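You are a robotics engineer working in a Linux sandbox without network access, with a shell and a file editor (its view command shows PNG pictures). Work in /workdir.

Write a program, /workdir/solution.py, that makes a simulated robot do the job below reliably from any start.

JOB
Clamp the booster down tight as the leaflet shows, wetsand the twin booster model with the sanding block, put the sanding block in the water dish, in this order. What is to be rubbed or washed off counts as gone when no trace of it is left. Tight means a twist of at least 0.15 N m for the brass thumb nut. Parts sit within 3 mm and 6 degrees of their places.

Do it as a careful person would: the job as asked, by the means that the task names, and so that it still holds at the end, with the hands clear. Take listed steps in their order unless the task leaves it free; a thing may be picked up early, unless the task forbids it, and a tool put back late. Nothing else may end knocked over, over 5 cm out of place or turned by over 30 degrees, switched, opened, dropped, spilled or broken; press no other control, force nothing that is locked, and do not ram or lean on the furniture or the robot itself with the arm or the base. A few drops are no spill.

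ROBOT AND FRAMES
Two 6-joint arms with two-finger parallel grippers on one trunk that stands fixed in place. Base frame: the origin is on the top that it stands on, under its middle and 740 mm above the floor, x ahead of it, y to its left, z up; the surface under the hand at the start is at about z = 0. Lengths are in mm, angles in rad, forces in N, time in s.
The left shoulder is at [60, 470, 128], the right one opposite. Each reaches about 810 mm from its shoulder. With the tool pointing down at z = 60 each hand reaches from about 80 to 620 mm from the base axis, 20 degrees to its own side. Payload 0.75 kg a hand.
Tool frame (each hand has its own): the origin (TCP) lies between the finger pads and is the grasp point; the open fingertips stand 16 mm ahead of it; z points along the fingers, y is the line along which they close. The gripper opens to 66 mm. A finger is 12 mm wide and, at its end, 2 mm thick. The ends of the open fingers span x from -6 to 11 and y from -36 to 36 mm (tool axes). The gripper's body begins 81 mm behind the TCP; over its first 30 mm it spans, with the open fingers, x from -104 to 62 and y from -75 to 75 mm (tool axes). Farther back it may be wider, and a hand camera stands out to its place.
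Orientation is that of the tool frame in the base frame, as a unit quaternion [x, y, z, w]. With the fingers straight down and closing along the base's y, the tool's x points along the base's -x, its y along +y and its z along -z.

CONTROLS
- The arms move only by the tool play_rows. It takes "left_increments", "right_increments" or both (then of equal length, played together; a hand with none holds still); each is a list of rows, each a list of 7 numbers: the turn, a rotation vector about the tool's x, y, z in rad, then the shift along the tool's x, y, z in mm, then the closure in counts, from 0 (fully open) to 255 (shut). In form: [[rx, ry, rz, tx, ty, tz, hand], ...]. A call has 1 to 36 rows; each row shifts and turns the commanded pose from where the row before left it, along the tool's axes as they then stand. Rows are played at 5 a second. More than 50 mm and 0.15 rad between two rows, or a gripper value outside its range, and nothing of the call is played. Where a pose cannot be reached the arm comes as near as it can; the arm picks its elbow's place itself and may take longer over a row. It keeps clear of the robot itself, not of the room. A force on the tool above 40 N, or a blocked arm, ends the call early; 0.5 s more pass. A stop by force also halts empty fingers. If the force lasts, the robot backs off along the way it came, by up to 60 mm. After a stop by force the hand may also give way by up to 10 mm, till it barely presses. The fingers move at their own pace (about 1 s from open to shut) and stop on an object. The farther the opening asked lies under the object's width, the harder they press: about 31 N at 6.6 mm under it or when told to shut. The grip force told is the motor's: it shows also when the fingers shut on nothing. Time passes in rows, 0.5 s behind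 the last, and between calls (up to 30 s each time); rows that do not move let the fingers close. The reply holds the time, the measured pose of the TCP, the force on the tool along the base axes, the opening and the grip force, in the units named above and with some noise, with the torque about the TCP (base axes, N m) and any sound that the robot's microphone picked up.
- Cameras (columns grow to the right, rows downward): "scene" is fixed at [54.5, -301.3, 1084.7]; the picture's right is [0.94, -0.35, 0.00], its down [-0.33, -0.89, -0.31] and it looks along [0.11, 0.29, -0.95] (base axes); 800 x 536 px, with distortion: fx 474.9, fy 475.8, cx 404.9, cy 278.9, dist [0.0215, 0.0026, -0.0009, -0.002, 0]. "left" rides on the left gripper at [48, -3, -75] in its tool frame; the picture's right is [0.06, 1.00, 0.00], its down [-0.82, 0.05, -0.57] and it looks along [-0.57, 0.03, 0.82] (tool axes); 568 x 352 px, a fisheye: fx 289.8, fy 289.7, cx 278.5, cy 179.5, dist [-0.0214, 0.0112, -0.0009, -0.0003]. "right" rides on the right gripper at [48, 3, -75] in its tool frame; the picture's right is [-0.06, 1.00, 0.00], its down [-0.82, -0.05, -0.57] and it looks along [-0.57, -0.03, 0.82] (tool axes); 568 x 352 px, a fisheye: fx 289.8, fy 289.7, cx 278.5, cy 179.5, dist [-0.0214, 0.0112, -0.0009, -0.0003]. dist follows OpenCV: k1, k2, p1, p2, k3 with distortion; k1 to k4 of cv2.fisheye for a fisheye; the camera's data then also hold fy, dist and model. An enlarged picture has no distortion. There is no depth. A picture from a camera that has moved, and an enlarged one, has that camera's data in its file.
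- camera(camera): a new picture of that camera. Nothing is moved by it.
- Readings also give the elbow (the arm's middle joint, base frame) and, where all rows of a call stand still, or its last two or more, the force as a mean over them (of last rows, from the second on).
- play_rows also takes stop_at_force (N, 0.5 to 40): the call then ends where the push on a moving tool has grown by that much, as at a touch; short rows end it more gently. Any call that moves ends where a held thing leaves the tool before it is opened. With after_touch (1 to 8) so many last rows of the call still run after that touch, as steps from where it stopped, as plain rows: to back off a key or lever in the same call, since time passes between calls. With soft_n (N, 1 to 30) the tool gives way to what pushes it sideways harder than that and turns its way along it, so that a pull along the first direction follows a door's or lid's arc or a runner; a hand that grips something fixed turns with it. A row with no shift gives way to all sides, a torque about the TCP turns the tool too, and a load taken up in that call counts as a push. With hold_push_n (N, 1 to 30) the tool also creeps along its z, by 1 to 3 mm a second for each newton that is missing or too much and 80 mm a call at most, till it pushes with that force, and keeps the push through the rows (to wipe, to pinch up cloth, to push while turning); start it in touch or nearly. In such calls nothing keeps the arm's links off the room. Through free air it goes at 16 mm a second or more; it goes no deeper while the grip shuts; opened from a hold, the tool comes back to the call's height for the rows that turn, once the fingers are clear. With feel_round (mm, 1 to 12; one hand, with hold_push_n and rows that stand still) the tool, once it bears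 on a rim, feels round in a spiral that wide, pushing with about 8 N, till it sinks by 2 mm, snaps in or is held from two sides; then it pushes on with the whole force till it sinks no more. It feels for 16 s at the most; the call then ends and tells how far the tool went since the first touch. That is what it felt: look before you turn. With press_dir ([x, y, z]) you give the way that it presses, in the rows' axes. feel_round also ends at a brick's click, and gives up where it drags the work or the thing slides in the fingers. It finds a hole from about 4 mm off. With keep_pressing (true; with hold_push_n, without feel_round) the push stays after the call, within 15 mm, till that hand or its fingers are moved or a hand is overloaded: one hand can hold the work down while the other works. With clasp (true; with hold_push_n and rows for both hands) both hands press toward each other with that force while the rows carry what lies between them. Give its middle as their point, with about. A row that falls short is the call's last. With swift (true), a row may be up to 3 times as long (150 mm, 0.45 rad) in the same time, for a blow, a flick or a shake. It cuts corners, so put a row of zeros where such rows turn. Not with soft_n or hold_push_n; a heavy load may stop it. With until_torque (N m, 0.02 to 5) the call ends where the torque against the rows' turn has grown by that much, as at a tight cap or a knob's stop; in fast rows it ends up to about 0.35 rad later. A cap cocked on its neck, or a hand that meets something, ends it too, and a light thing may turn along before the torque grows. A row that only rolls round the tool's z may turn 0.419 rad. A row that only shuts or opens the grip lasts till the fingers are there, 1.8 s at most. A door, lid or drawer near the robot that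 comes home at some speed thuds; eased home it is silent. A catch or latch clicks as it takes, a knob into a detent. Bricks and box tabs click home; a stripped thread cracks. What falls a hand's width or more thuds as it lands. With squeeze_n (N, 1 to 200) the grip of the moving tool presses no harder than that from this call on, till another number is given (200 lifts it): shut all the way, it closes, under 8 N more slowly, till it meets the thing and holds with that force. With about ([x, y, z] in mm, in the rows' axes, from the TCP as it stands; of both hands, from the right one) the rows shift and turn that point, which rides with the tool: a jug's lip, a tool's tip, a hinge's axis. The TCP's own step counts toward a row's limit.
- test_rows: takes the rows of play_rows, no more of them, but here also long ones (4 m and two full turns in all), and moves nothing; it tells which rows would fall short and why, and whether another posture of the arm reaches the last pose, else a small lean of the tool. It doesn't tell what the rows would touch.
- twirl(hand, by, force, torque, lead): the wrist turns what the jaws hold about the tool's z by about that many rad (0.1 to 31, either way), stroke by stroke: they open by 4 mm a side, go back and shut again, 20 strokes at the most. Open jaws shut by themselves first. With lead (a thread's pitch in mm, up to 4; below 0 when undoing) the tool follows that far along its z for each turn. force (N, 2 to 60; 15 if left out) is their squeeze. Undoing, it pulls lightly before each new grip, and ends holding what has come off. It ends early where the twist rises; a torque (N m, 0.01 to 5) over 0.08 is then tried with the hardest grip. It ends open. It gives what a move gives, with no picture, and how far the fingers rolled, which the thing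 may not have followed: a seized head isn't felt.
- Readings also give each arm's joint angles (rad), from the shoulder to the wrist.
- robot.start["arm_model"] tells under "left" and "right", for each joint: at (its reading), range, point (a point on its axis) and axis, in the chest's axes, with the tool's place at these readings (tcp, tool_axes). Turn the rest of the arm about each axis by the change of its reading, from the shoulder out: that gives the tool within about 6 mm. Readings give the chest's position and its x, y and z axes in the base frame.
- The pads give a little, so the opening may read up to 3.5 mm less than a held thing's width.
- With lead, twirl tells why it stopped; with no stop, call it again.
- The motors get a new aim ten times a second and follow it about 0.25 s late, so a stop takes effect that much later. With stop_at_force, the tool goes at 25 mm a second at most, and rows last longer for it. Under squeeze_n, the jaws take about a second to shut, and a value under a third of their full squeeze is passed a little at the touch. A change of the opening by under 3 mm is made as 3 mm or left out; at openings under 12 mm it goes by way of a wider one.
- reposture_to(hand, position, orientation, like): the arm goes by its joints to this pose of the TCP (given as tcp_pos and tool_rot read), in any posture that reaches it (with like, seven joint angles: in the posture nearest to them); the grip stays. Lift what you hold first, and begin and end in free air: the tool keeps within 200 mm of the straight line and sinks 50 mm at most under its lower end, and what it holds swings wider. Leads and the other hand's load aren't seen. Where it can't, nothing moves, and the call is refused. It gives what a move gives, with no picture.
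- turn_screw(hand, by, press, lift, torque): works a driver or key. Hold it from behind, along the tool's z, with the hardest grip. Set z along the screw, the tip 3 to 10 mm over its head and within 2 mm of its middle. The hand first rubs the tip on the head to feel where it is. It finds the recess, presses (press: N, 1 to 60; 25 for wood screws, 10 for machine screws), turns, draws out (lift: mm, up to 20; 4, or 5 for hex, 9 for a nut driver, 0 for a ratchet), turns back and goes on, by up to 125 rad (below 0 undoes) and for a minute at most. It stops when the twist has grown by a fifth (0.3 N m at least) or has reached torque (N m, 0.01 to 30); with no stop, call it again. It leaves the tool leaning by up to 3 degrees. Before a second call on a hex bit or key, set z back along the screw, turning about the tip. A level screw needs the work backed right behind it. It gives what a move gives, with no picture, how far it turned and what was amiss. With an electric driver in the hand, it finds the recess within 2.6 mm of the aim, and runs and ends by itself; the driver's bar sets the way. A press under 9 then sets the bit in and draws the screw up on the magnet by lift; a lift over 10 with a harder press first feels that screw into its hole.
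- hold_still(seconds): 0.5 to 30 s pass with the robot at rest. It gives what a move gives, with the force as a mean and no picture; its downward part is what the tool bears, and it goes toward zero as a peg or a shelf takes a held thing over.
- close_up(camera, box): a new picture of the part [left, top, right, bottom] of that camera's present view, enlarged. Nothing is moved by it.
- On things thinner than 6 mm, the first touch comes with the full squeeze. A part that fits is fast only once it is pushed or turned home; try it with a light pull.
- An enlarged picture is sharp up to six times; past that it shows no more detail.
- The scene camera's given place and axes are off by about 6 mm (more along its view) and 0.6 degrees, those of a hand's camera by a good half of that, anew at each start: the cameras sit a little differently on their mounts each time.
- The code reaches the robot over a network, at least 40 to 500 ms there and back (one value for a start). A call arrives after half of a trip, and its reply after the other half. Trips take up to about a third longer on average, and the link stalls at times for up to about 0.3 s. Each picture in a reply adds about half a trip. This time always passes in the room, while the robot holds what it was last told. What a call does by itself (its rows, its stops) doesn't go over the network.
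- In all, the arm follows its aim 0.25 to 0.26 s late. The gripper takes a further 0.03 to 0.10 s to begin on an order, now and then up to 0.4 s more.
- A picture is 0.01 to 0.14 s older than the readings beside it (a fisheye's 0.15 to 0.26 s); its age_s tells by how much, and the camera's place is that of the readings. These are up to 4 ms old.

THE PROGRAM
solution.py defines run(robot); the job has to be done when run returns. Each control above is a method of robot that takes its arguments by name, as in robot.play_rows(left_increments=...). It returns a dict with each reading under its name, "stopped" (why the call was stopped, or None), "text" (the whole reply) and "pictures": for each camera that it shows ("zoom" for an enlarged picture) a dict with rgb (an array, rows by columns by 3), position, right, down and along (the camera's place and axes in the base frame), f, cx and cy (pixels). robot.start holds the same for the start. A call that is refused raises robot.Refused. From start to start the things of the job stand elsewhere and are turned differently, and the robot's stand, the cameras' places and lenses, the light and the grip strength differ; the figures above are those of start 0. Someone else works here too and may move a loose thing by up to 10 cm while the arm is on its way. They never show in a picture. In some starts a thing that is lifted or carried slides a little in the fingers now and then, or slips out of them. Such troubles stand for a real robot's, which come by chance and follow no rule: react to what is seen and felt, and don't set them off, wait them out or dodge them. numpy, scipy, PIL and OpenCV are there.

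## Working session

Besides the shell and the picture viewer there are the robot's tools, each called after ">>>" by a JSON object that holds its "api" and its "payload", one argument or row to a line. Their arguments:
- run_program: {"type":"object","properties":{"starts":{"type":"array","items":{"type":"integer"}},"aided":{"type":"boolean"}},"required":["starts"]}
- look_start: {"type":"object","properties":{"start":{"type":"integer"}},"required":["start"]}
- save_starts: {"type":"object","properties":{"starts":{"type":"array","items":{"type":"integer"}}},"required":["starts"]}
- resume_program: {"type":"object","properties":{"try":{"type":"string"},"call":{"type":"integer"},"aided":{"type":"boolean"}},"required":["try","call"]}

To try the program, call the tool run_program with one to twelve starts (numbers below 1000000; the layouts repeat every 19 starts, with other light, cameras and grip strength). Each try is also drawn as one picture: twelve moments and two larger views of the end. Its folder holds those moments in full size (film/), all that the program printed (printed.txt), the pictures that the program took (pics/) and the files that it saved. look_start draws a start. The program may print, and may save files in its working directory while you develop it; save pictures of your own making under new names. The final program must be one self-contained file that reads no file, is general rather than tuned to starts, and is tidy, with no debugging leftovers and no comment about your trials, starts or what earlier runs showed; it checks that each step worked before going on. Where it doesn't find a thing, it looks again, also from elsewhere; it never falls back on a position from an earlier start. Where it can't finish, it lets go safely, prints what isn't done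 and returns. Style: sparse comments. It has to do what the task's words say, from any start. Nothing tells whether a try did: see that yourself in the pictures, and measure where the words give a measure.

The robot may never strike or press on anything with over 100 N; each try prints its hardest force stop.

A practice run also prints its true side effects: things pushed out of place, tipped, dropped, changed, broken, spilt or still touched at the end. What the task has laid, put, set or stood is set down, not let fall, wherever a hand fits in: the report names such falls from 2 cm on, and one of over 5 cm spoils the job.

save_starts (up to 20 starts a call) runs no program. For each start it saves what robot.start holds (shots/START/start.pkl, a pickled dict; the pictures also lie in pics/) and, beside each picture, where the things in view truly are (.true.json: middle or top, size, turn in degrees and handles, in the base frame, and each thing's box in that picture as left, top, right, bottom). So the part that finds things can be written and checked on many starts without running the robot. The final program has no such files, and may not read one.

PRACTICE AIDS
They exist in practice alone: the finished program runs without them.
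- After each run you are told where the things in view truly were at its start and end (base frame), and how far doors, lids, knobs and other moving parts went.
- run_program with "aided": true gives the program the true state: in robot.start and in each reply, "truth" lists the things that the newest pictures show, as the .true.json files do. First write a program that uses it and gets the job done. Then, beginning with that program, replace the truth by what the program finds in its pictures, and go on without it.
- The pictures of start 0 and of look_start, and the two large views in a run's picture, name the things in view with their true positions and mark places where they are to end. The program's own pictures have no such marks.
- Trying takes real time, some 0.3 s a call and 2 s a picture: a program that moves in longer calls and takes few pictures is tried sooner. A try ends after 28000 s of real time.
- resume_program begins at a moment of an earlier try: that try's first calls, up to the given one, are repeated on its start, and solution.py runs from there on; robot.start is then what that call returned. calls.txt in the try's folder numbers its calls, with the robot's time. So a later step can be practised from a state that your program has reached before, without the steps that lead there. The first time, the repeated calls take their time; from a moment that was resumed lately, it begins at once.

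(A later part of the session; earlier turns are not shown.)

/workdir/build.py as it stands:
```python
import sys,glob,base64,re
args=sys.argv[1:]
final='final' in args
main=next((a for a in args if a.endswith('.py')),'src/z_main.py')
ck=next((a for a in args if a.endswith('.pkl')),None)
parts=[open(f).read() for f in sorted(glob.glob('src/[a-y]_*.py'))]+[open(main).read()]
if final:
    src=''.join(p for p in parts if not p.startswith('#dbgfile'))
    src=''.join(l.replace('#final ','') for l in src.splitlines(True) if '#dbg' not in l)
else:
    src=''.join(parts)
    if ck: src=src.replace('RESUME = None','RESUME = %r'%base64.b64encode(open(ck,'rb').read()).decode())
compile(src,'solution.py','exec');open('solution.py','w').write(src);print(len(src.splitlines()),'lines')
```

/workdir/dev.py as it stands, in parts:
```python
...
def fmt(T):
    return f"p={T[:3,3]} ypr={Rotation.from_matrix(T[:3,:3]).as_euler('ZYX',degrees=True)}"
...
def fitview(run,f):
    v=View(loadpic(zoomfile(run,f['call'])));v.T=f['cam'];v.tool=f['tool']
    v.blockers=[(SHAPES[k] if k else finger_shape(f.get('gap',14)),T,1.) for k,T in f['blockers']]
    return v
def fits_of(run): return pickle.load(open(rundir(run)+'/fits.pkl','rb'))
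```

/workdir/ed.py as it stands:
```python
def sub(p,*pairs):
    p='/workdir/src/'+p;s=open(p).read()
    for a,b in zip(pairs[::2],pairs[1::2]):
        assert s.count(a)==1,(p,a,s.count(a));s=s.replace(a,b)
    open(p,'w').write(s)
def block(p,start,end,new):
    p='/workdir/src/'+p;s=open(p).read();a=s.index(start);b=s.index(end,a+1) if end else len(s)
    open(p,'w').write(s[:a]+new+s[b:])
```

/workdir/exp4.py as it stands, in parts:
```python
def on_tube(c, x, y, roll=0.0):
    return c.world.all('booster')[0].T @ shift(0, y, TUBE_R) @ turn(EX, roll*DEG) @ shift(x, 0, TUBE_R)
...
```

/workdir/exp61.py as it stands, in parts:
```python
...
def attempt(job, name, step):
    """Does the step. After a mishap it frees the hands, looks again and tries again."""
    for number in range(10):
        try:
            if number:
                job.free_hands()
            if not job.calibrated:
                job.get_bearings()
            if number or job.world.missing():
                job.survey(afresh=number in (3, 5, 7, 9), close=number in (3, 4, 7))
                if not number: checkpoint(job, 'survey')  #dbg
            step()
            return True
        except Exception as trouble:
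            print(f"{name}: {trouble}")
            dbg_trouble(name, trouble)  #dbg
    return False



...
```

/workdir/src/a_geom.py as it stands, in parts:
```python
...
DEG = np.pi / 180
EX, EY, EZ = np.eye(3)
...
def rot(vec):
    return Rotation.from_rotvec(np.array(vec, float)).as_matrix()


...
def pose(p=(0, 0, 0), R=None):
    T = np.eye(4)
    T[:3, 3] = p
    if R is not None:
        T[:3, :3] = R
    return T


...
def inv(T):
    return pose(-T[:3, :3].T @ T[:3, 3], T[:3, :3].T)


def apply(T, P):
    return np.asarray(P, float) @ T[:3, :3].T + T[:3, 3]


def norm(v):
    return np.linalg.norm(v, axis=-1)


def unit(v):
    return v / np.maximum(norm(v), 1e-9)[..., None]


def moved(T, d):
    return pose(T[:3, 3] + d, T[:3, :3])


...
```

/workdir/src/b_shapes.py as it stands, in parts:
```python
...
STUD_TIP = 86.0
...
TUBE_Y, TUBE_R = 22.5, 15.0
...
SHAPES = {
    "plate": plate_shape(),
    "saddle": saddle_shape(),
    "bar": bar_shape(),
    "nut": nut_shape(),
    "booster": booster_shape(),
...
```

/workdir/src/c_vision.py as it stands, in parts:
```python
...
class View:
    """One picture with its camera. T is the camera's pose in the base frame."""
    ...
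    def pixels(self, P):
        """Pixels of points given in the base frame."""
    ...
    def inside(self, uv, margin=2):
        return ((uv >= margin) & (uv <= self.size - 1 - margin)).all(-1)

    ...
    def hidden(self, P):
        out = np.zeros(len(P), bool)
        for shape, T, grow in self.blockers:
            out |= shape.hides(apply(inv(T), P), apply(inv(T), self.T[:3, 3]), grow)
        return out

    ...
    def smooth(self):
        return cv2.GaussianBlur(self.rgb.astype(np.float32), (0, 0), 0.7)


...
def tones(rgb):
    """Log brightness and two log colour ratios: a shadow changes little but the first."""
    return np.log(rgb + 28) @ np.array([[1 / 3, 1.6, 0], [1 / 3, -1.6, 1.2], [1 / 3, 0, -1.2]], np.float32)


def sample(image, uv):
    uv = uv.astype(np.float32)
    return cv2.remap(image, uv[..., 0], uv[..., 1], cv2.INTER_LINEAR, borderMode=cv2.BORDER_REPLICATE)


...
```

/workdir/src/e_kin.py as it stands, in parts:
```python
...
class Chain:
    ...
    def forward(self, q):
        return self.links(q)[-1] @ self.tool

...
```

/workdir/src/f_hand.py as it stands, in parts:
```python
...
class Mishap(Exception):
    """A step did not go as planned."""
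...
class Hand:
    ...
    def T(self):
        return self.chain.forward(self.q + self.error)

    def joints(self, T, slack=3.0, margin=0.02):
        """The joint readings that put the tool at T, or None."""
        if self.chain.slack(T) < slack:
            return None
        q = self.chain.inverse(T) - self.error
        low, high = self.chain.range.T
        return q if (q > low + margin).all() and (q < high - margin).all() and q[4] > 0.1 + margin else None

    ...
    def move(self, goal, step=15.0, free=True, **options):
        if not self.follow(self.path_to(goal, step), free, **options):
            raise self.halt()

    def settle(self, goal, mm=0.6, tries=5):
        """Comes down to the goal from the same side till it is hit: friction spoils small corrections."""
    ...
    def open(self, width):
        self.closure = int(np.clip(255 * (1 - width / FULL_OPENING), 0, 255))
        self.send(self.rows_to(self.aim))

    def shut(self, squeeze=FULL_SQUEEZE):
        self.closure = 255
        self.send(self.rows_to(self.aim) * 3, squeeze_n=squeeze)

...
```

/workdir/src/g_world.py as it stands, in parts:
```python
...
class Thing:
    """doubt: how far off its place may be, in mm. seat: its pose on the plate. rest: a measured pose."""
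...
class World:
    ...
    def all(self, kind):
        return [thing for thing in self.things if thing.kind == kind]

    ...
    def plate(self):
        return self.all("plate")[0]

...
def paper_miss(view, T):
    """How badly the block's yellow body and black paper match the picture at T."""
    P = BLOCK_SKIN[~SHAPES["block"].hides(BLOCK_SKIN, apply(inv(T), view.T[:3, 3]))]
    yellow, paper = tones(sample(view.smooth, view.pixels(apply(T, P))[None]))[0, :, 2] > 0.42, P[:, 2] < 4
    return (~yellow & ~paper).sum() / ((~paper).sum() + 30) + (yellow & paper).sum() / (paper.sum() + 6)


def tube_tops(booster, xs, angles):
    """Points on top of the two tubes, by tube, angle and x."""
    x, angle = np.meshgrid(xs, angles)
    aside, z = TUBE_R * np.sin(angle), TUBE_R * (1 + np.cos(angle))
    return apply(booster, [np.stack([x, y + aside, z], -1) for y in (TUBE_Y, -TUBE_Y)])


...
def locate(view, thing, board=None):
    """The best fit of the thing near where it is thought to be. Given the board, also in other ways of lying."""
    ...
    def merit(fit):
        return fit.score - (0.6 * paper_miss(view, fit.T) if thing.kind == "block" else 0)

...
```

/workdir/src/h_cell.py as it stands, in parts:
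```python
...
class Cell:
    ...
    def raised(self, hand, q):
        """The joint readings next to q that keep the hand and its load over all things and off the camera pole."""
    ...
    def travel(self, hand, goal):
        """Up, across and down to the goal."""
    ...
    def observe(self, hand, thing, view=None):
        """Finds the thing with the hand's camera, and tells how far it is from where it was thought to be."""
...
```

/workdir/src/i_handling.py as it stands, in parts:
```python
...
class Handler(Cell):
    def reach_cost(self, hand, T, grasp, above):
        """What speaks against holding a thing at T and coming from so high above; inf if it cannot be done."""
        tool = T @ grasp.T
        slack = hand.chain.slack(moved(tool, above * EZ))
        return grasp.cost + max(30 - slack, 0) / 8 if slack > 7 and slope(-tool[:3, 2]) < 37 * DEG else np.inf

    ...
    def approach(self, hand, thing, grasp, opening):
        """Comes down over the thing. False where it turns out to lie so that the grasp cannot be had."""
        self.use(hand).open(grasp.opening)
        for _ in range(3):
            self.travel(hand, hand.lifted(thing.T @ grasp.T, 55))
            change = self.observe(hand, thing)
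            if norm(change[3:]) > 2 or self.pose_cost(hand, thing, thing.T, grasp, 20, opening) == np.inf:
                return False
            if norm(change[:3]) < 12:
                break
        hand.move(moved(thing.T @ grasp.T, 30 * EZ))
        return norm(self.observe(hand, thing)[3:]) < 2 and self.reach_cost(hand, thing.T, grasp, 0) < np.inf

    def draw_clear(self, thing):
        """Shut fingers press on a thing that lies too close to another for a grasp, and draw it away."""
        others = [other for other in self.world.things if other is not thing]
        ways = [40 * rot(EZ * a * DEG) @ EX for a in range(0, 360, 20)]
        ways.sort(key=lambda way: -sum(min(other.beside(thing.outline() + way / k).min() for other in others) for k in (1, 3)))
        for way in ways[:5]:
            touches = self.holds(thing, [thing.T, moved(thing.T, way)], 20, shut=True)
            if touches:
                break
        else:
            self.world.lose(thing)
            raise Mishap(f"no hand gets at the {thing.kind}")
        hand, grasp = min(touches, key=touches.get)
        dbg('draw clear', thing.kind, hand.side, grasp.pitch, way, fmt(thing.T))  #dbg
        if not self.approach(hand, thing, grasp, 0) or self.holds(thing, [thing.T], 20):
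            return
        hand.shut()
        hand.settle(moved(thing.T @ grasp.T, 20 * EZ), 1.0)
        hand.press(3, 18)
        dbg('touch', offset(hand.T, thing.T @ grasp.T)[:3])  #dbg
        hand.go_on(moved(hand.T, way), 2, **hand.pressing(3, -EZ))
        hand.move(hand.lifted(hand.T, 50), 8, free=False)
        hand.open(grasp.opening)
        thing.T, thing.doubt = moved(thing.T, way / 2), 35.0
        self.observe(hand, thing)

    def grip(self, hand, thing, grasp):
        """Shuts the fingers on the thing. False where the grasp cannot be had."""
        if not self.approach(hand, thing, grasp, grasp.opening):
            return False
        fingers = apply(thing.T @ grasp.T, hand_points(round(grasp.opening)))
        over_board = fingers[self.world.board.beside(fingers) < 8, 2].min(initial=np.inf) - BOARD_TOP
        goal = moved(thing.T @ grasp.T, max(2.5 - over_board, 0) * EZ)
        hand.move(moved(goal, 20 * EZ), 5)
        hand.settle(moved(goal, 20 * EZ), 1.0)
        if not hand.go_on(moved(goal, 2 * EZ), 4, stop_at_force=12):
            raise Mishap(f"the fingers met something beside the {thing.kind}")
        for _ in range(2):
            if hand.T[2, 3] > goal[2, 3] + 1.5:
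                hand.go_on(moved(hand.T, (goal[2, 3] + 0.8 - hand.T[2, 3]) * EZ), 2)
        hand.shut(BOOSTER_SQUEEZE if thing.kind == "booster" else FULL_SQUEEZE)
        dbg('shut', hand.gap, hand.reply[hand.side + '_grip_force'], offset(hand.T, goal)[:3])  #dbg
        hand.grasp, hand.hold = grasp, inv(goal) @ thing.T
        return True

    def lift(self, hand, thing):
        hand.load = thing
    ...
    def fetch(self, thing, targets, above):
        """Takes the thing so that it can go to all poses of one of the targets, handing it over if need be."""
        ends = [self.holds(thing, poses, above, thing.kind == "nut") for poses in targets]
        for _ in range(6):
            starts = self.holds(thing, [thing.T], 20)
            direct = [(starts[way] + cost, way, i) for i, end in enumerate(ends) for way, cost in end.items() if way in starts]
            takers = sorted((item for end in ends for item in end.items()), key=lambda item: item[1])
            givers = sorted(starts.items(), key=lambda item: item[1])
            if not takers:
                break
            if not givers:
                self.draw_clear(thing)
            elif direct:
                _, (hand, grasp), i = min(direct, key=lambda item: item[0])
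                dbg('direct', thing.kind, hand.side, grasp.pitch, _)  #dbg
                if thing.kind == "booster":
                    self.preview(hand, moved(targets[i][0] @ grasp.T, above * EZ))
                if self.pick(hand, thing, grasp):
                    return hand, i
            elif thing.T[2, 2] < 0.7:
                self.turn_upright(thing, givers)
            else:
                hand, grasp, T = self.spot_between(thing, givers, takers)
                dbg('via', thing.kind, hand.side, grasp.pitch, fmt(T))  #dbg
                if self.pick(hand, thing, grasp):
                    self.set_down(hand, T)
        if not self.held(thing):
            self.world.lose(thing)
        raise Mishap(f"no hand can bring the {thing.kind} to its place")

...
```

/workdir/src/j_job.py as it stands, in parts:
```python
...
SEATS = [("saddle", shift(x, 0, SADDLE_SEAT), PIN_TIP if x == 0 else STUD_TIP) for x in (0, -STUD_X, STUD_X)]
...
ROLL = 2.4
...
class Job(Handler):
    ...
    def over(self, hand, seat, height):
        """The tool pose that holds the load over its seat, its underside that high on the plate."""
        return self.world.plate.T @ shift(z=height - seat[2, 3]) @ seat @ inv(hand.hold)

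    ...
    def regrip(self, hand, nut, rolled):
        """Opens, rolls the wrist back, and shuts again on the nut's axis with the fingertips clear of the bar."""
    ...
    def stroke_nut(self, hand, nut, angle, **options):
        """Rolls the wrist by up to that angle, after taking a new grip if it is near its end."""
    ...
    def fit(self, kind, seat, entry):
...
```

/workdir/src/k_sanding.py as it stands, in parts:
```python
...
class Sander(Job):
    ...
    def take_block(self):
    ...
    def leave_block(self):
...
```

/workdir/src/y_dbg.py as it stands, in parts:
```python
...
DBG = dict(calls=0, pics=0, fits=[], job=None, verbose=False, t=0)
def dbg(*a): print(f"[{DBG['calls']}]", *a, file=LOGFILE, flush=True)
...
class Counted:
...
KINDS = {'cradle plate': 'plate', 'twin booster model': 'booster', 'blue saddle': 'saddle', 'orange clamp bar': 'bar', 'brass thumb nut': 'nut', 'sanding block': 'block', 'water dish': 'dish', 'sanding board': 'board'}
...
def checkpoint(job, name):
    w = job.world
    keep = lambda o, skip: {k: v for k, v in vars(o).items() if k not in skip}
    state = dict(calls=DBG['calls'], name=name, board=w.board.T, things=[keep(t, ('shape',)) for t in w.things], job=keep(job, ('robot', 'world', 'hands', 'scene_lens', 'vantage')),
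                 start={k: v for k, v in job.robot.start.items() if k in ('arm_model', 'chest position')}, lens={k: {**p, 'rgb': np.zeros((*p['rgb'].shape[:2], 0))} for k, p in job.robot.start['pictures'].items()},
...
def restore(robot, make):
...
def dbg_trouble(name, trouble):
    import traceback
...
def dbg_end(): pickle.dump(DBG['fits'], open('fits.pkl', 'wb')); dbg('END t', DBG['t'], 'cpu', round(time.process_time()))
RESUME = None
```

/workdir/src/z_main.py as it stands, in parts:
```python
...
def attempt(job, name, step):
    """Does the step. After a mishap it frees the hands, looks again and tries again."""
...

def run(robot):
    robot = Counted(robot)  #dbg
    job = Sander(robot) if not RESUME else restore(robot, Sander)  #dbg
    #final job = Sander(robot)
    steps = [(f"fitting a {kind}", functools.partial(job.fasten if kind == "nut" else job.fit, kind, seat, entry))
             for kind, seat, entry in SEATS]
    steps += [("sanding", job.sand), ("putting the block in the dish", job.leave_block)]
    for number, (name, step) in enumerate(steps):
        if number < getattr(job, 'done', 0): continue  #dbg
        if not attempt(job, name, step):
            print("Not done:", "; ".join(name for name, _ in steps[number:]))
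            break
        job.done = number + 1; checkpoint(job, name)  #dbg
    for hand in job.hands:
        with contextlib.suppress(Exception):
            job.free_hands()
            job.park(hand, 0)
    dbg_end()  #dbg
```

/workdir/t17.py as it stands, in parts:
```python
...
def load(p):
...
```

View /workdir/v/bar439.png

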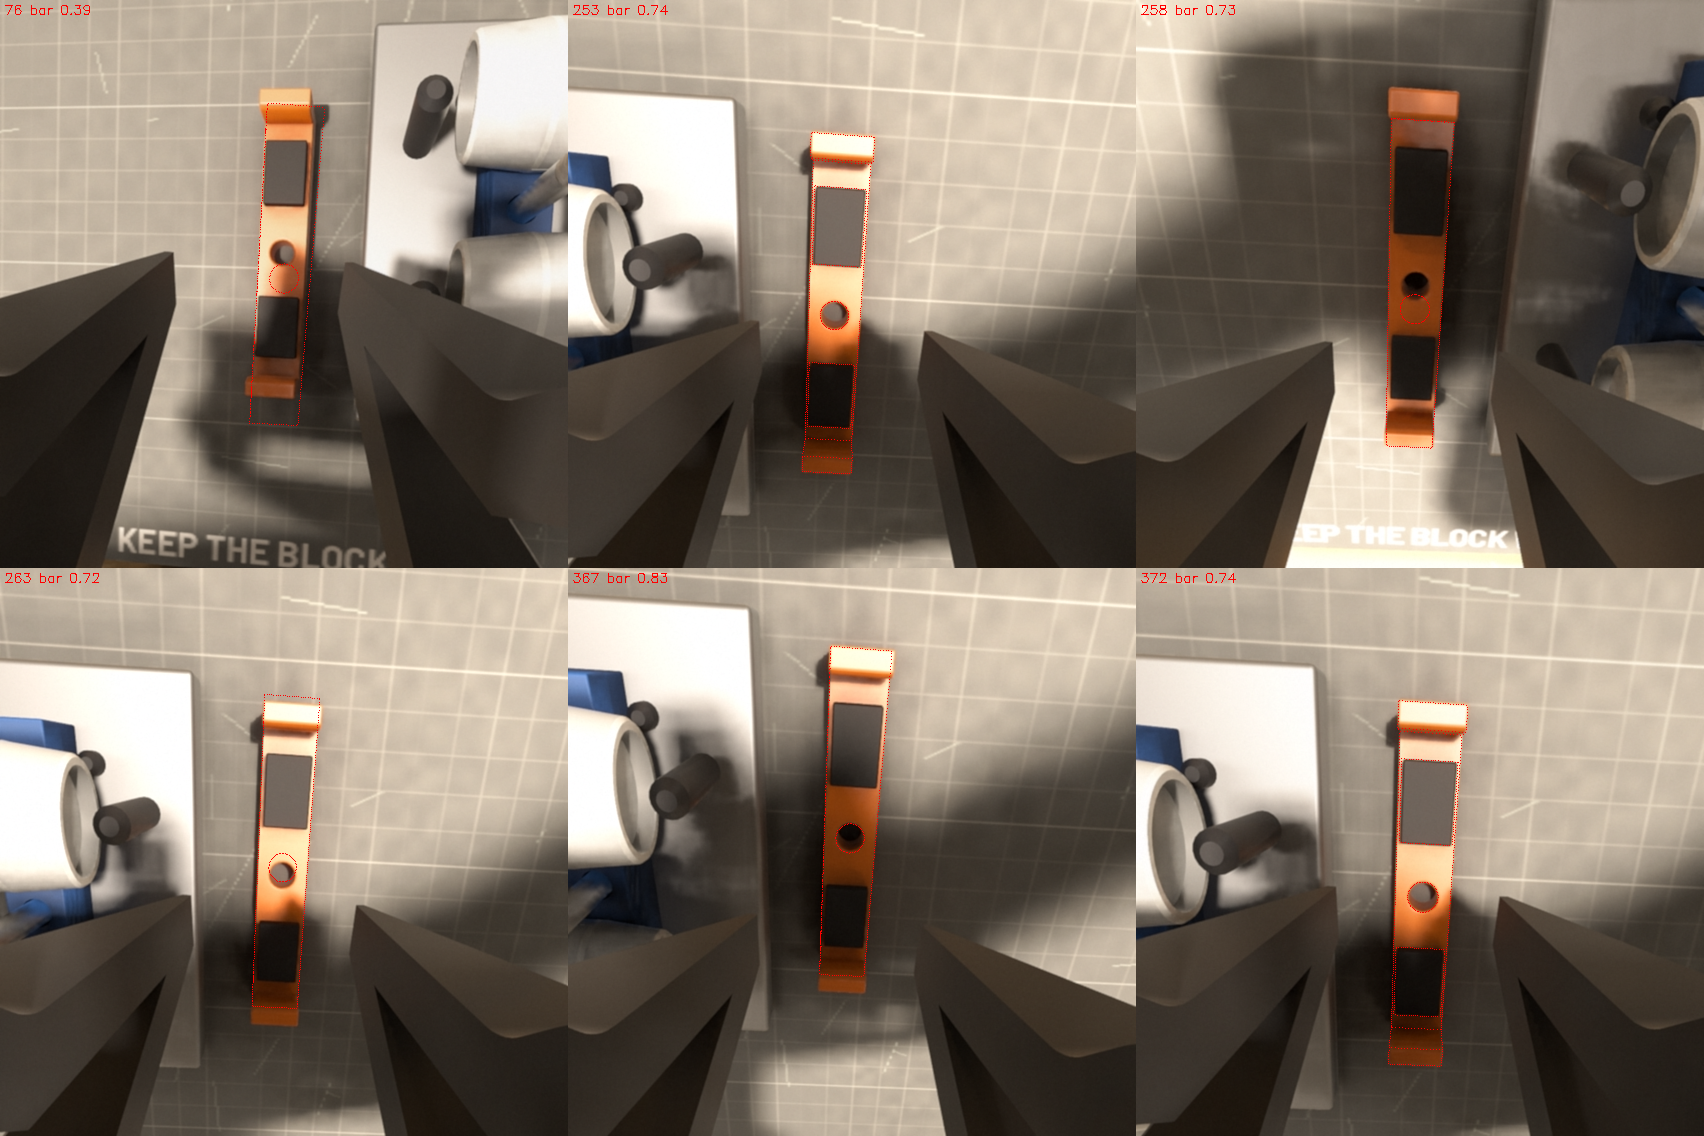

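```bash
cd /workdir && python - <<'EOF'
from ed import sub, block
sub('g_world.py','''def tube_tops(''','''def pad_miss(view, T):
    """How badly the bar's dark pads, which show only from below, match the picture at T."""
    facing = unit(apply(inv(T), view.T[:3, 3]))[2]
    P = apply(T, [(0, y, 22 if facing > 0 else 8.4) for y in (-27, -TUBE_Y, -18, 18, TUBE_Y, 27)])
    uv = view.pixels(P)
    rgb = sample(view.smooth, uv[None])[0]
    dark = (tones(rgb)[:, 1] < 0.4) & (rgb[:, 0] < 225)
    return ((dark == (facing > 0)) & view.inside(uv) & ~view.hidden(P)).mean() / 2 * (abs(facing) > 0.5)


def tube_tops(''',
'''        return fit.score - (0.6 * paper_miss(view, fit.T) if thing.kind == "block" else 0)''',
'''        colour_miss = {"block": paper_miss, "bar": pad_miss}.get(thing.kind)
        return fit.score - (0.6 * colour_miss(view, fit.T) if colour_miss else 0)''')
EOF
cat > t68.py <<'EOF'
from dev import *
run='057_start439';board=Thing('board', pose((310, 0, 0), rot(EZ * 90 * DEG)))
for f in [f for f in fits_of(run) if f['kind']=='bar'][:22]:
    v=fitview(run,f);fit=locate(v,Thing('bar',f['guess'],12.),board)
    print(f['call'],round(f['score'],2),f['T'][2,2].round(1),round(pad_miss(v,f['T']),2),'->',fmt(fit.T),round(fit.score,2),round(pad_miss(v,fit.T),2))
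EOF
OFF=420 python t68.py
cat > t69.py <<'EOF'
"""Do upright bars ever look 'dark' in the saved starts' pictures?"""
from dev import *
out=[]
for d in sorted(glob.glob('shots/*')):
    st=pickle.load(open(d+'/start.pkl','rb'))
    for cam in ('scene','left','right'):
        tr=json.load(open(f'{d}/pics/000_{cam}.true.json'));tr=tr if isinstance(tr,list) else tr.get('things',tr)
        v=View(st['pictures'][cam])
        for t in tr:
            if t['name']=='orange clamp bar':
                l,tp,r,b=map(int,t['box']);px=v.smooth[max(tp,0):b,max(l,0):r].reshape(-1,3)
                if len(px)>50:
                    tn=tones(px)[:,1]; ok=(tn>0.4)|(px[:,0]>=225)
                    out.append((round(ok.mean(),2),d,cam,round(float(np.percentile(tn,97)),2)))
out.sort();print(len(out),out[:25])
EOF
python t69.py
```

```text
76 0.39 1.0 0.25 -> p=[254.3 151.2  30.4] ypr=[-90.9   4.6 179. ] 0.44 0.08
253 0.74 -1.0 0.0 -> p=[258.4 152.7  28.1] ypr=[-90.8  -0.2 179.7] 0.74 0.0
258 0.73 1.0 0.33 -> p=[258.7 152.9  29.2] ypr=[ -90.7   -0.4 -178.9] 0.69 0.0
263 0.72 1.0 0.5 -> p=[258.1 152.7  28.4] ypr=[-90.7  -0.2 179.5] 0.75 0.0
265 0.66 1.0 0.5 -> p=[258.3 152.7  28.1] ypr=[-90.7  -0.2 179.7] 0.74 0.0
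359 0.71 -1.0 0.0 -> p=[258.5 152.8  29. ] ypr=[ -90.8    0.1 -179.5] 0.71 0.0
362 0.79 1.0 0.5 -> p=[258.4 152.7  29.4] ypr=[ -90.7   -0.3 -178.9] 0.7 0.0
367 0.83 1.0 0.5 -> p=[258.3 152.9  28. ] ypr=[ -90.8   -0.3 -179.8] 0.74 0.0
370 0.7 1.0 0.5 -> p=[258.3 152.7  28.3] ypr=[-90.7  -0.5 179.4] 0.75 0.0
372 0.74 -1.0 0.0 -> p=[258.4 152.6  28.2] ypr=[-90.8  -0.3 180. ] 0.74 0.0
377 0.72 1.0 0.33 -> p=[258.5 152.8  29.4] ypr=[ -90.7   -0.3 -179. ] 0.69 0.0
382 0.82 1.0 0.5 -> p=[258.2 152.7  28.4] ypr=[-90.7  -0.3 179.6] 0.73 0.0
384 0.81 1.0 0.5 -> p=[258.4 152.8  28.1] ypr=[ -90.8   -0.4 -179.9] 0.75 0.0
493 0.73 -1.0 0.0 -> p=[258.5 152.7  29. ] ypr=[ -90.9   -0.2 -179.6] 0.73 0.0
496 0.67 1.0 0.33 -> p=[258.5 152.6  29.4] ypr=[ -90.7   -0.3 -178.8] 0.67 0.0
501 0.83 1.0 0.5 -> p=[258.3 152.9  28. ] ypr=[-90.7  -0.4 179.6] 0.74 0.0
503 0.8 1.0 0.5 -> p=[258.3 152.7  28.2] ypr=[-90.8  -0.3 179.9] 0.75 0.0
565 0.78 1.0 0.5 -> p=[258.3 152.7  27.8] ypr=[ -90.9   -0.1 -179.8] 0.73 0.0
568 0.72 1.0 0.5 -> p=[258.2 152.6  28.1] ypr=[-90.7  -0.3 179.5] 0.74 0.0
570 0.68 1.0 0.5 -> p=[258.5 152.7  28.3] ypr=[-90.8  -0.1 179.9] 0.74 0.0
754 0.76 1.0 0.33 -> p=[258.3 152.8  29.4] ypr=[ -90.7   -0.1 -178.4] 0.69 0.0
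759 0.81 1.0 0.5 -> p=[258.7 152.8  27.1] ypr=[ -90.8   -0.2 -179.3] 0.71 0.0Traceback (most recent call last):
  File "/workdir/t69.py", line 11, in <module>
    l,tp,r,b=map(int,t['box']);px=v.smooth[max(tp,0):b,max(l,0):r].reshape(-1,3)
                     ~^^^^^^^
KeyError: 'box'
```

```bash
cd /workdir && head -c 500 shots/200/pics/000_scene.true.json; ls -d runs/*/pics 2>/dev/null | wc -l; ls runs/*/pics/*.png | cut -d/ -f2 | sort | uniq -c | sort -n | tail -5
cat > t69.py <<'EOF'
"""Do upright bars ever look 'dark' in the saved starts' pictures?"""
from dev import *
out=[];ims=[]
for d in sorted(glob.glob('shots/*')):
    st=pickle.load(open(d+'/start.pkl','rb'))
    for cam in ('scene','left'):
        tr=json.load(open(f'{d}/pics/000_{cam}.true.json'));tr=tr if isinstance(tr,list) else tr.get('things',tr)
        v=View(st['pictures'][cam])
        for t in tr:
            if t['name']=='orange clamp bar' and t['centre'][2] in (11,19):
                T=pose((*t['centre'][:2],t['centre'][2]-11),rot(EZ*t['yaw']*DEG))
                if not v.inside(v.pixels(apply(T,SHAPES['bar'].points))).all(): continue
                try: fit=locate(v,Thing('bar',T,20.))
                except Exception as e: continue
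                if fit.score>0.6:
                    P=apply(fit.T,[(0,y,22) for y in (-27,-22,-18,18,22,27)]);rgb=sample(v.smooth,v.pixels(P)[None])[0]
                    out.append((-pad_miss(v,fit.T),round(float(np.median(tones(rgb)[:,1])),2),np.median(rgb,0).round().tolist(),d,cam,round(fit.score,2)))
out.sort();print(len(out));[print(o) for o in out[:25]]
EOF
python t69.py
```

```text
{"time_s": 0.0, "things": [{"name": "cradle plate", "centre": [271.0, -73.0, 52.0], "size": [260.0, 110.0, 88.0], "yaw": 27.0, "tilt": 0, "foot_top_z": [8.0, 96.0], "box": [404, 244, 479, 369]}, {"name": "twin booster model", "centre": [420.0, 210.0, 24.0], "size": [222.0, 75.0, 33.0], "yaw": -91.0, "tilt": 0, "foot_top_z": [8.0, 41.0], "box": [349, 156, 438, 220]}, {"name": "blue saddle", "centre": [296.0, 121.0, 19.0], "size": [14.0, 84.0, 21.0], "yaw": -68.0, "tilt": 0, "foot_top_z": [8.0, 291
    500 057_start439
80
(np.float64(-0.0), -0.06, [236.0, 247.0, 230.0], 'shots/242', 'scene', np.float64(0.73))
(np.float64(-0.0), -0.0, [255.0, 255.0, 231.0], 'shots/211', 'scene', np.float64(0.72))
(np.float64(-0.0), 0.01, [255.0, 253.0, 226.0], 'shots/14', 'scene', np.float64(0.7))
(np.float64(-0.0), 0.02, [254.0, 250.0, 212.0], 'shots/241', 'scene', np.float64(0.62))
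(np.float64(-0.0), 0.02, [254.0, 251.0, 224.0], 'shots/214', 'scene', np.float64(0.8))
(np.float64(-0.0), 0.03, [255.0, 249.0, 217.0], 'shots/10', 'scene', np.float64(0.67))
(np.float64(-0.0), 0.04, [254.0, 247.0, 213.0], 'shots/233', 'scene', np.float64(0.66))
(np.float64(-0.0), 0.04, [255.0, 247.0, 208.0], 'shots/221', 'scene', np.float64(0.71))
(np.float64(-0.0), 0.04, [255.0, 247.0, 213.0], 'shots/203', 'scene', np.float64(0.71))
(np.float64(-0.0), 0.05, [246.0, 238.0, 208.0], 'shots/12', 'scene', np.float64(0.7))
(np.float64(-0.0), 0.09, [254.0, 238.0, 193.0], 'shots/17', 'scene', np.float64(0.68))
(np.float64(-0.0), 0.1, [251.0, 234.0, 206.0], 'shots/247', 'scene', np.float64(0.64))
(np.float64(-0.0), 0.1, [255.0, 238.0, 202.0], 'shots/21', 'scene', np.float64(0.69))
(np.float64(-0.0), 0.12, [240.0, 220.0, 184.0], 'shots/1', 'scene', np.float64(0.69))
(np.float64(-0.0), 0.14, [251.0, 228.0, 173.0], 'shots/248', 'scene', np.float64(0.61))
(np.float64(-0.0), 0.16, [255.0, 228.0, 180.0], 'shots/13', 'scene', np.float64(0.64))
(np.float64(-0.0), 0.18, [255.0, 224.0, 176.0], 'shots/230', 'scene', np.float64(0.63))
(np.float64(-0.0), 0.19, [254.0, 223.0, 174.0], 'shots/206', 'scene', np.float64(0.64))
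(np.float64(-0.0), 0.2, [253.0, 219.0, 183.0], 'shots/240', 'scene', np.float64(0.71))
(np.float64(-0.0), 0.21, [254.0, 220.0, 163.0], 'shots/228', 'scene', np.float64(0.61))
(np.float64(-0.0), 0.25, [254.0, 213.0, 161.0], 'shots/225', 'scene', np.float64(0.61))
(np.float64(-0.0), 0.25, [255.0, 214.0, 174.0], 'shots/204', 'scene', np.float64(0.61))
(np.float64(-0.0), 0.3, [238.0, 193.0, 139.0], 'shots/245', 'scene', np.float64(0.68))
(np.float64(-0.0), 0.3, [251.0, 202.0, 133.0], 'shots/202', 'scene', np.float64(0.62))
(np.float64(-0.0), 0.32, [238.0, 191.0, 114.0], 'shots/109', 'scene', np.float64(0.79))
```

```bash
cd /workdir && python - <<'EOF'
from ed import sub
sub('g_world.py','(rgb[:, 0] < 225)','(rgb.max(1) < 200)')
EOF
sed -i 's/for number in range(10)/for number in range(4)/' exp61.py; python build.py exp61.py
```

```text
2314 lines
```

>>> {"api": "resume_program", "payload": {
  "try": "055_start439",
  "call": 420
}}

```text
start 439: the program ran to its end; ended at 1123 s after 167 calls; force stops 0; side effects: none; picture: runs/058_start439/film.png
truly, at the start (base frame, mm): cradle plate middle [260.0, 0.0, 52.0], turned -90.0 degrees; twin booster model middle [375.0, 250.0, 24.0], turned -90.0 degrees; blue saddle middle [135.0, 103.0, 16.0], turned 141.0 degrees; blue saddle middle [71.0, -88.0, 11.0], turned -15.0 degrees; blue saddle middle [137.0, 244.0, 16.0], turned -33.0 degrees; orange clamp bar middle [71.0, 233.0, 11.0], turned 0.0 degrees; orange clamp bar middle [233.0, 419.0, 7.0], turned 81.0 degrees; brass thumb nut middle [407.0, 19.0, 16.0], turned -140.0 degrees; brass thumb nut middle [357.0, -373.0, 16.0], turned 31.0 degrees; sanding block middle [126.0, -190.0, 16.0], turned 165.0 degrees; wet dish top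 [196.0, -303.0, 13.0], turned -177.0 degrees; sanding board middle [310.0, 0.0, 4.0], turned -90.0 degrees; cradle leaflet middle [586.0, -104.0, 133.0], turned -90.0 degrees; water dish middle [196.0, -303.0, 24.0], turned -177.0 degrees; folded blue t-shirt middle [337.0, 590.0, 31.0], turned -89.0 degrees; folded blue t-shirt middle [347.0, 594.0, 10.0], turned -91.0 degrees
truly, at the end (base frame, mm): cradle plate middle [260.0, 0.0, 52.0], turned -90.0 degrees; twin booster model middle [261.0, -2.0, 53.0], turned 90.0 degrees; blue saddle middle [261.0, 0.0, 35.0], turned 90.0 degrees; blue saddle middle [261.0, -94.0, 35.0], turned 90.0 degrees; blue saddle middle [260.0, 94.0, 35.0], turned -90.0 degrees; orange clamp bar middle [260.0, -94.0, 70.0], turned -90.0 degrees; orange clamp bar middle [260.0, 94.0, 70.0], turned 90.0 degrees; brass thumb nut middle [407.0, 19.0, 16.0], turned -140.0 degrees; brass thumb nut middle [357.0, -373.0, 16.0], turned 31.0 degrees; sanding block middle [126.0, -190.0, 16.0], turned 165.0 degrees; wet dish top [196.0, -303.0, 13.0], turned -177.0 degrees; sanding board middle [310.0, 0.0, 4.0], turned -90.0 degrees; folded blue t-shirt middle [337.0, 590.0, 31.0], turned -89.0 degrees; folded blue t-shirt middle [347.0, 594.0, 10.0], turned -91.0 degrees; cradle leaflet middle [586.0, -104.0, 133.0], turned -90.0 degrees; water dish middle [196.0, -303.0, 24.0], turned -177.0 degrees
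```

```bash
cd /workdir; grep -v "candidate\|settle" runs/058_start439/log.txt | cut -c1-200 | sed -n 21,75p
```

```text
[53] tips [[4.2, -2.6, 2.7], [4.2, -2.6, 2.6], [4.1, -2.6, 3.0], [4.1, -2.6, 3.1]]
[70] survey 0 [('plate', [265.0, -1.0, 51.0], 1.0), ('saddle', [265.0, -1.0, 32.0], 1.0), ('saddle', [265.0, -96.0, 32.0], 1.0), ('saddle', [266.0, 94.0, 32.0], 1.0), ('booster', [265.0, -1.0, 51.0], 
[70] CHECKPOINT survey t 931.0 cpu 26
[70] draw clear bar left 0 [ 6.9 39.4  0. ] [243.7 151.7  30.3] ypr[-90.8   8.3 179.3]
[76] fit bar 0.64/1.00 [258.8 152.6  29.5] ypr[ -90.9    0.3 -179. ] moved [15.   0.8 -0.8]
[78] fit bar 0.70/0.96 [258.6 152.8  29.3] ypr[ -90.7   -0.3 -178.8] moved [-0.5  0.2 -0.7]
[80] fit bar 0.68/0.96 [258.6 152.6  28.9] ypr[ -90.8   -0.4 -179.7] moved [-0.4 -0.1 -1.1]
[81] l {'squeeze_n': 200} at [254.6 153.   57. ] f [-1.2, 1.5, 1.7] gap 0.0 
[83] l {'hold_push_n': 3} at [255.3 152.4  33.7] f [-0.2, 0.4, 7.9] gap 0.0 
[83] touch [-0.6 -0.2  4.7]
[84] l {'hold_push_n': 3} at [258.2 185.   23.7] f [0.3, -6.3, 6.7] gap 0.0 
[87] fit bar 0.71/0.71 [258.9 181.8  14.5] ypr[-150.3  -89.1 -120.2] moved [ -3.7   9.6 -15.5]
[87] meeting bar left 10 20 [  0.  -34.8  19.2] 7.5 [ 320 -120  185] 0 [[1.0, 0.5, 1.1, 0.5, 0.9, -2.7], [0.6, 0.0, 1.9, 0.9, 0.9, 0.3], [1.0, 0.3, 1.2, 0.5, 1.0, -2.7], [0.4, -0.2, 1.8, 0.8, 1.2, 0.4
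[90] fit bar 0.80/1.00 [259.2 181.5  14.8] ypr[154.  -89.1 -64.5] moved [ 0.1 -0.3 -0.2]
[92] fit bar 0.80/0.99 [258.9 181.9  13.9] ypr[-82.9 -88.8 172.3] moved [-0.4  0.4 -1.1]
[96] l {'stop_at_force': 12} at [252.8 164.3  29.8] f [0.3, -0.4, 2.2] gap 25.9 
[98] l {'squeeze_n': 200} at [254.7 165.8  26.3] f [1.3, -2.0, 4.9] gap 9.7 
[98] shut 9.7 33.2 [ 0.8  1.  -0.9]
[101] fit bar 0.73/0.65 hold [-1.5 -0.  -0.7  0.5  0.6  0.1]
[107] fit bar 0.75/0.64 hold [-1.5 -0.  -1.2  0.6  1.4  0.1]
[113] fit bar 0.98/0.35 [ 322.  -115.8  177.2] ypr[ 76.3 -46.3  -9.9] moved [ 0.1 -1.9  1. ]
[115] fit bar 0.97/0.34 [ 322.1 -115.8  177.5] ypr[ 76.3 -45.9 -10.3] moved [ 0.1 -0.1  0.4]
[116] r {'stop_at_force': 15} at [ 347.3 -151.9  205.9] f [0.4, 0.5, 2.5] gap 29.9 
[116] taker [-0.3  0.4 -0.1  0.   0.8 -0.2]
[117] r {'stop_at_force': 15} at [ 347.8 -140.6  196.8] f [0.0, -0.3, 2.1] gap 29.9 
[117] taker [ 0.1  0.   1.7  0.1  0.3 -0.4]
[118] r {'squeeze_n': 200} at [ 347.8 -140.7  196. ] f [-0.9, -0.8, 1.9] gap 13.0 
[118] taken 13.0 [-0.9, -0.8, 1.9] 9.7 [1.5, -3.0, -1.1]
[124] fit bar 0.86/0.35 hold [ 0.2 -0.3  0.9  0.  -1.3 -0.5]
[128] fit bar 0.91/0.36 hold [-1.4 -0.3  3.1  0.1 -4.6 -0.2]
[130] r {'hold_push_n': 3} at [ 362.8 -122.2   27.6] f [1.1, 2.1, 8.0] gap 13.0 
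[130] set down, above by -0.5869796117506603
[131] opened [0. 0. 0.]
[132] resynced [-0.4 -0.4  0.2]
[133] rose [-1.  -1.5 -2.9]
[134] rose [-1.9 -2.  -2.1]
[134] direct bar right 32 20.80607815001825
[139] fit bar 0.93/0.64 [ 338.5 -148.9    7.3] ypr[135.5   3.3   0.1] moved [ 0.9 -0.9 -0.1]
[141] fit bar 0.91/0.57 [ 337.4 -148.4    7.6] ypr[135.5   0.3   0.4] moved [-0.6  0.  -0.4]
[145] r {'stop_at_force': 12} at [ 333.7 -153.    31.5] f [-1.7, -2.2, 0.8] gap 29.9 
[147] r {'squeeze_n': 200} at [ 333.4 -153.4   29.9] f [2.0, 2.2, 4.6] gap 13.0 
[147] shut 13.0 32.6 [-0.2 -1.2  0.3]
[150] fit bar 0.87/0.47 hold [-1.8  0.1 -0.1  0.3 -1.1 -0.6]
[154] fit bar 0.89/0.47 hold [-1.8  0.  -0.2  0.3 -1.  -0.7]
[154] fit plate 0.90/0.10 [266.3  -1.8   5.8] ypr[90.   0.2 -0.3] moved [ 0.7 -0.8 -1.9]
[156] fit bar 0.88/0.47 hold [-1.8  0.  -0.2  0.3 -0.9 -0.6]
[156] fit plate 0.90/0.10 [266.4  -1.7   6.2] ypr[90.   0.  -0.1] moved [0.1 0.2 0.3]
[162] r {'hold_push_n': 5} at [272.8  93.5  80.5] f [0.2, 1.2, 6.1] gap 13.0 
[162] pressed [ 0.   0.3  3.3  0.1 -0.6  0.1]
[163] opened [-0.4  0.1 -0.3]
[164] resynced [-0.  -0.3 -1.3]
[165] rose [-0.  -0.5 -2.5]
[166] rose [-0.3  1.2 -1.3]
[167] fit bar 0.93/0.54 seat [-0.1  0.6  3.2 -0.8 -0.1  0.3]
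[167] END t 1122.0 cpu 35
```

```bash
cd /workdir && python - <<'EOF'
from ed import sub
sub('i_handling.py','''                break
        hand.move(moved(thing.T @ grasp.T, 30 * EZ))
        return norm(self.observe(hand, thing)[3:]) < 2 and self.reach_cost(hand, thing.T, grasp, 0) < np.inf
''','''                break
        return True
''','"""Comes down over the thing.','"""Brings the open hand over the thing.',
'''        if not self.approach(hand, thing, grasp, grasp.opening):
            return False
''','''        if not self.approach(hand, thing, grasp, grasp.opening):
            return False
        hand.move(moved(thing.T @ grasp.T, 30 * EZ))
        if norm(self.observe(hand, thing)[3:]) > 2 or self.reach_cost(hand, thing.T, grasp, 0) == np.inf:
            return False
''','''        hand.shut()
        hand.settle(moved(thing.T @ grasp.T, 20 * EZ), 1.0)
''','''        hand.shut()
        hand.move(moved(thing.T @ grasp.T, 20 * EZ), 5)
        hand.settle(moved(thing.T @ grasp.T, 20 * EZ), 1.0)
''')
main=open('src/z_main.py').read()
att=main[:main.index('def run(')].replace('range(10)','range(6)')
open('drop_tail.py','w').write('''
class Dropper(Sander):
    def let_go(self, hand, goal):
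        rng = np.random.default_rng(int(abs(self.world.plate.T[0, 3]) * 1000) + self.step)
        self.dropped = self.step
        back = unit((hand.T[:3, 3] - goal[:3, 3]) * [1, 1, 0]) * rng.uniform(15, 95)
        T = moved(goal, back)
        if hand.joints(T) is None: T = moved(goal, back / 3)
        self.travel(hand, hand.chain.forward(self.raised(hand, hand.joints(T)) + hand.error))
        kind = hand.load.kind
        hand.open(hand.gap + 10); hand.shut()
        self.robot.camera(camera='scene'); truth = DBG.get('truth', [])
        self.robot.camera(camera=hand.side); truth = truth + DBG.get('truth', [])
        near = {(tuple(t['centre']), t['yaw'], t['tilt'], tuple(apply(inv(self.world.plate.T), t['centre']).round().tolist())) for t in truth if KINDS.get(t['name']) == kind and norm((t['centre'] - T[:3, 3])[:2]) < 110}
        dbg('DROP', kind, near)
        raise Mishap('TEST DROP')

    def line_up(self, hand, seat, entry):
        if self.dropped != self.step and hand.load.kind != 'booster':
            self.let_go(hand, self.over(hand, seat, STUD_TIP + 14))
        super().line_up(hand, seat, entry)

    def tighten(self, hand, nut):
        self.regrip(hand, nut, -ROLL)
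        self.stroke_nut(hand, nut, 2 * ROLL)
        nut.tight = True

    def block_step(self):
        if self.dropped != self.step:
            hand = self.take_block()
            self.let_go(hand, self.on_tube(0, TUBE_Y, 50) @ self.facing @ inv(hand.hold))
        self.leave_block()


def run(robot):
    robot = Counted(robot)
    job = Dropper(robot) if not RESUME else restore(robot, Dropper)
    job.dropped = getattr(job, 'dropped', None)
    steps = [(f"fitting a {kind}", functools.partial(job.fasten if kind == "nut" else job.fit, kind, seat, entry))
             for kind, seat, entry in SEATS] + [('block', job.block_step)]
    for number, (name, step) in enumerate(steps):
        if number < getattr(job, 'done', 0): continue
        job.step = number
        ok = attempt(job, name, step)
        dbg('STEP', number, name, 'OK' if ok else 'FAILED')
        if not ok:
            print('FAILED', name)
            break
        job.done = number + 1; checkpoint(job, name)
        if RESUME: break
    dbg_end()
''')
open('mk62.py','w').write('''main=open('src/z_main.py').read()
att=main[:main.index('def run(')].replace('for number in range(10)','for number in range(int(bool(RESUME)), 6)').replace("dbg_trouble(name, trouble)","dbg_trouble(name, trouble); 'TEST' in str(trouble) and checkpoint(job, 'drop')")
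open('exp62.py','w').write(att+open('drop_tail.py').read())
''')
EOF
python mk62.py && python build.py exp62.py
```

```text
2349 lines
```

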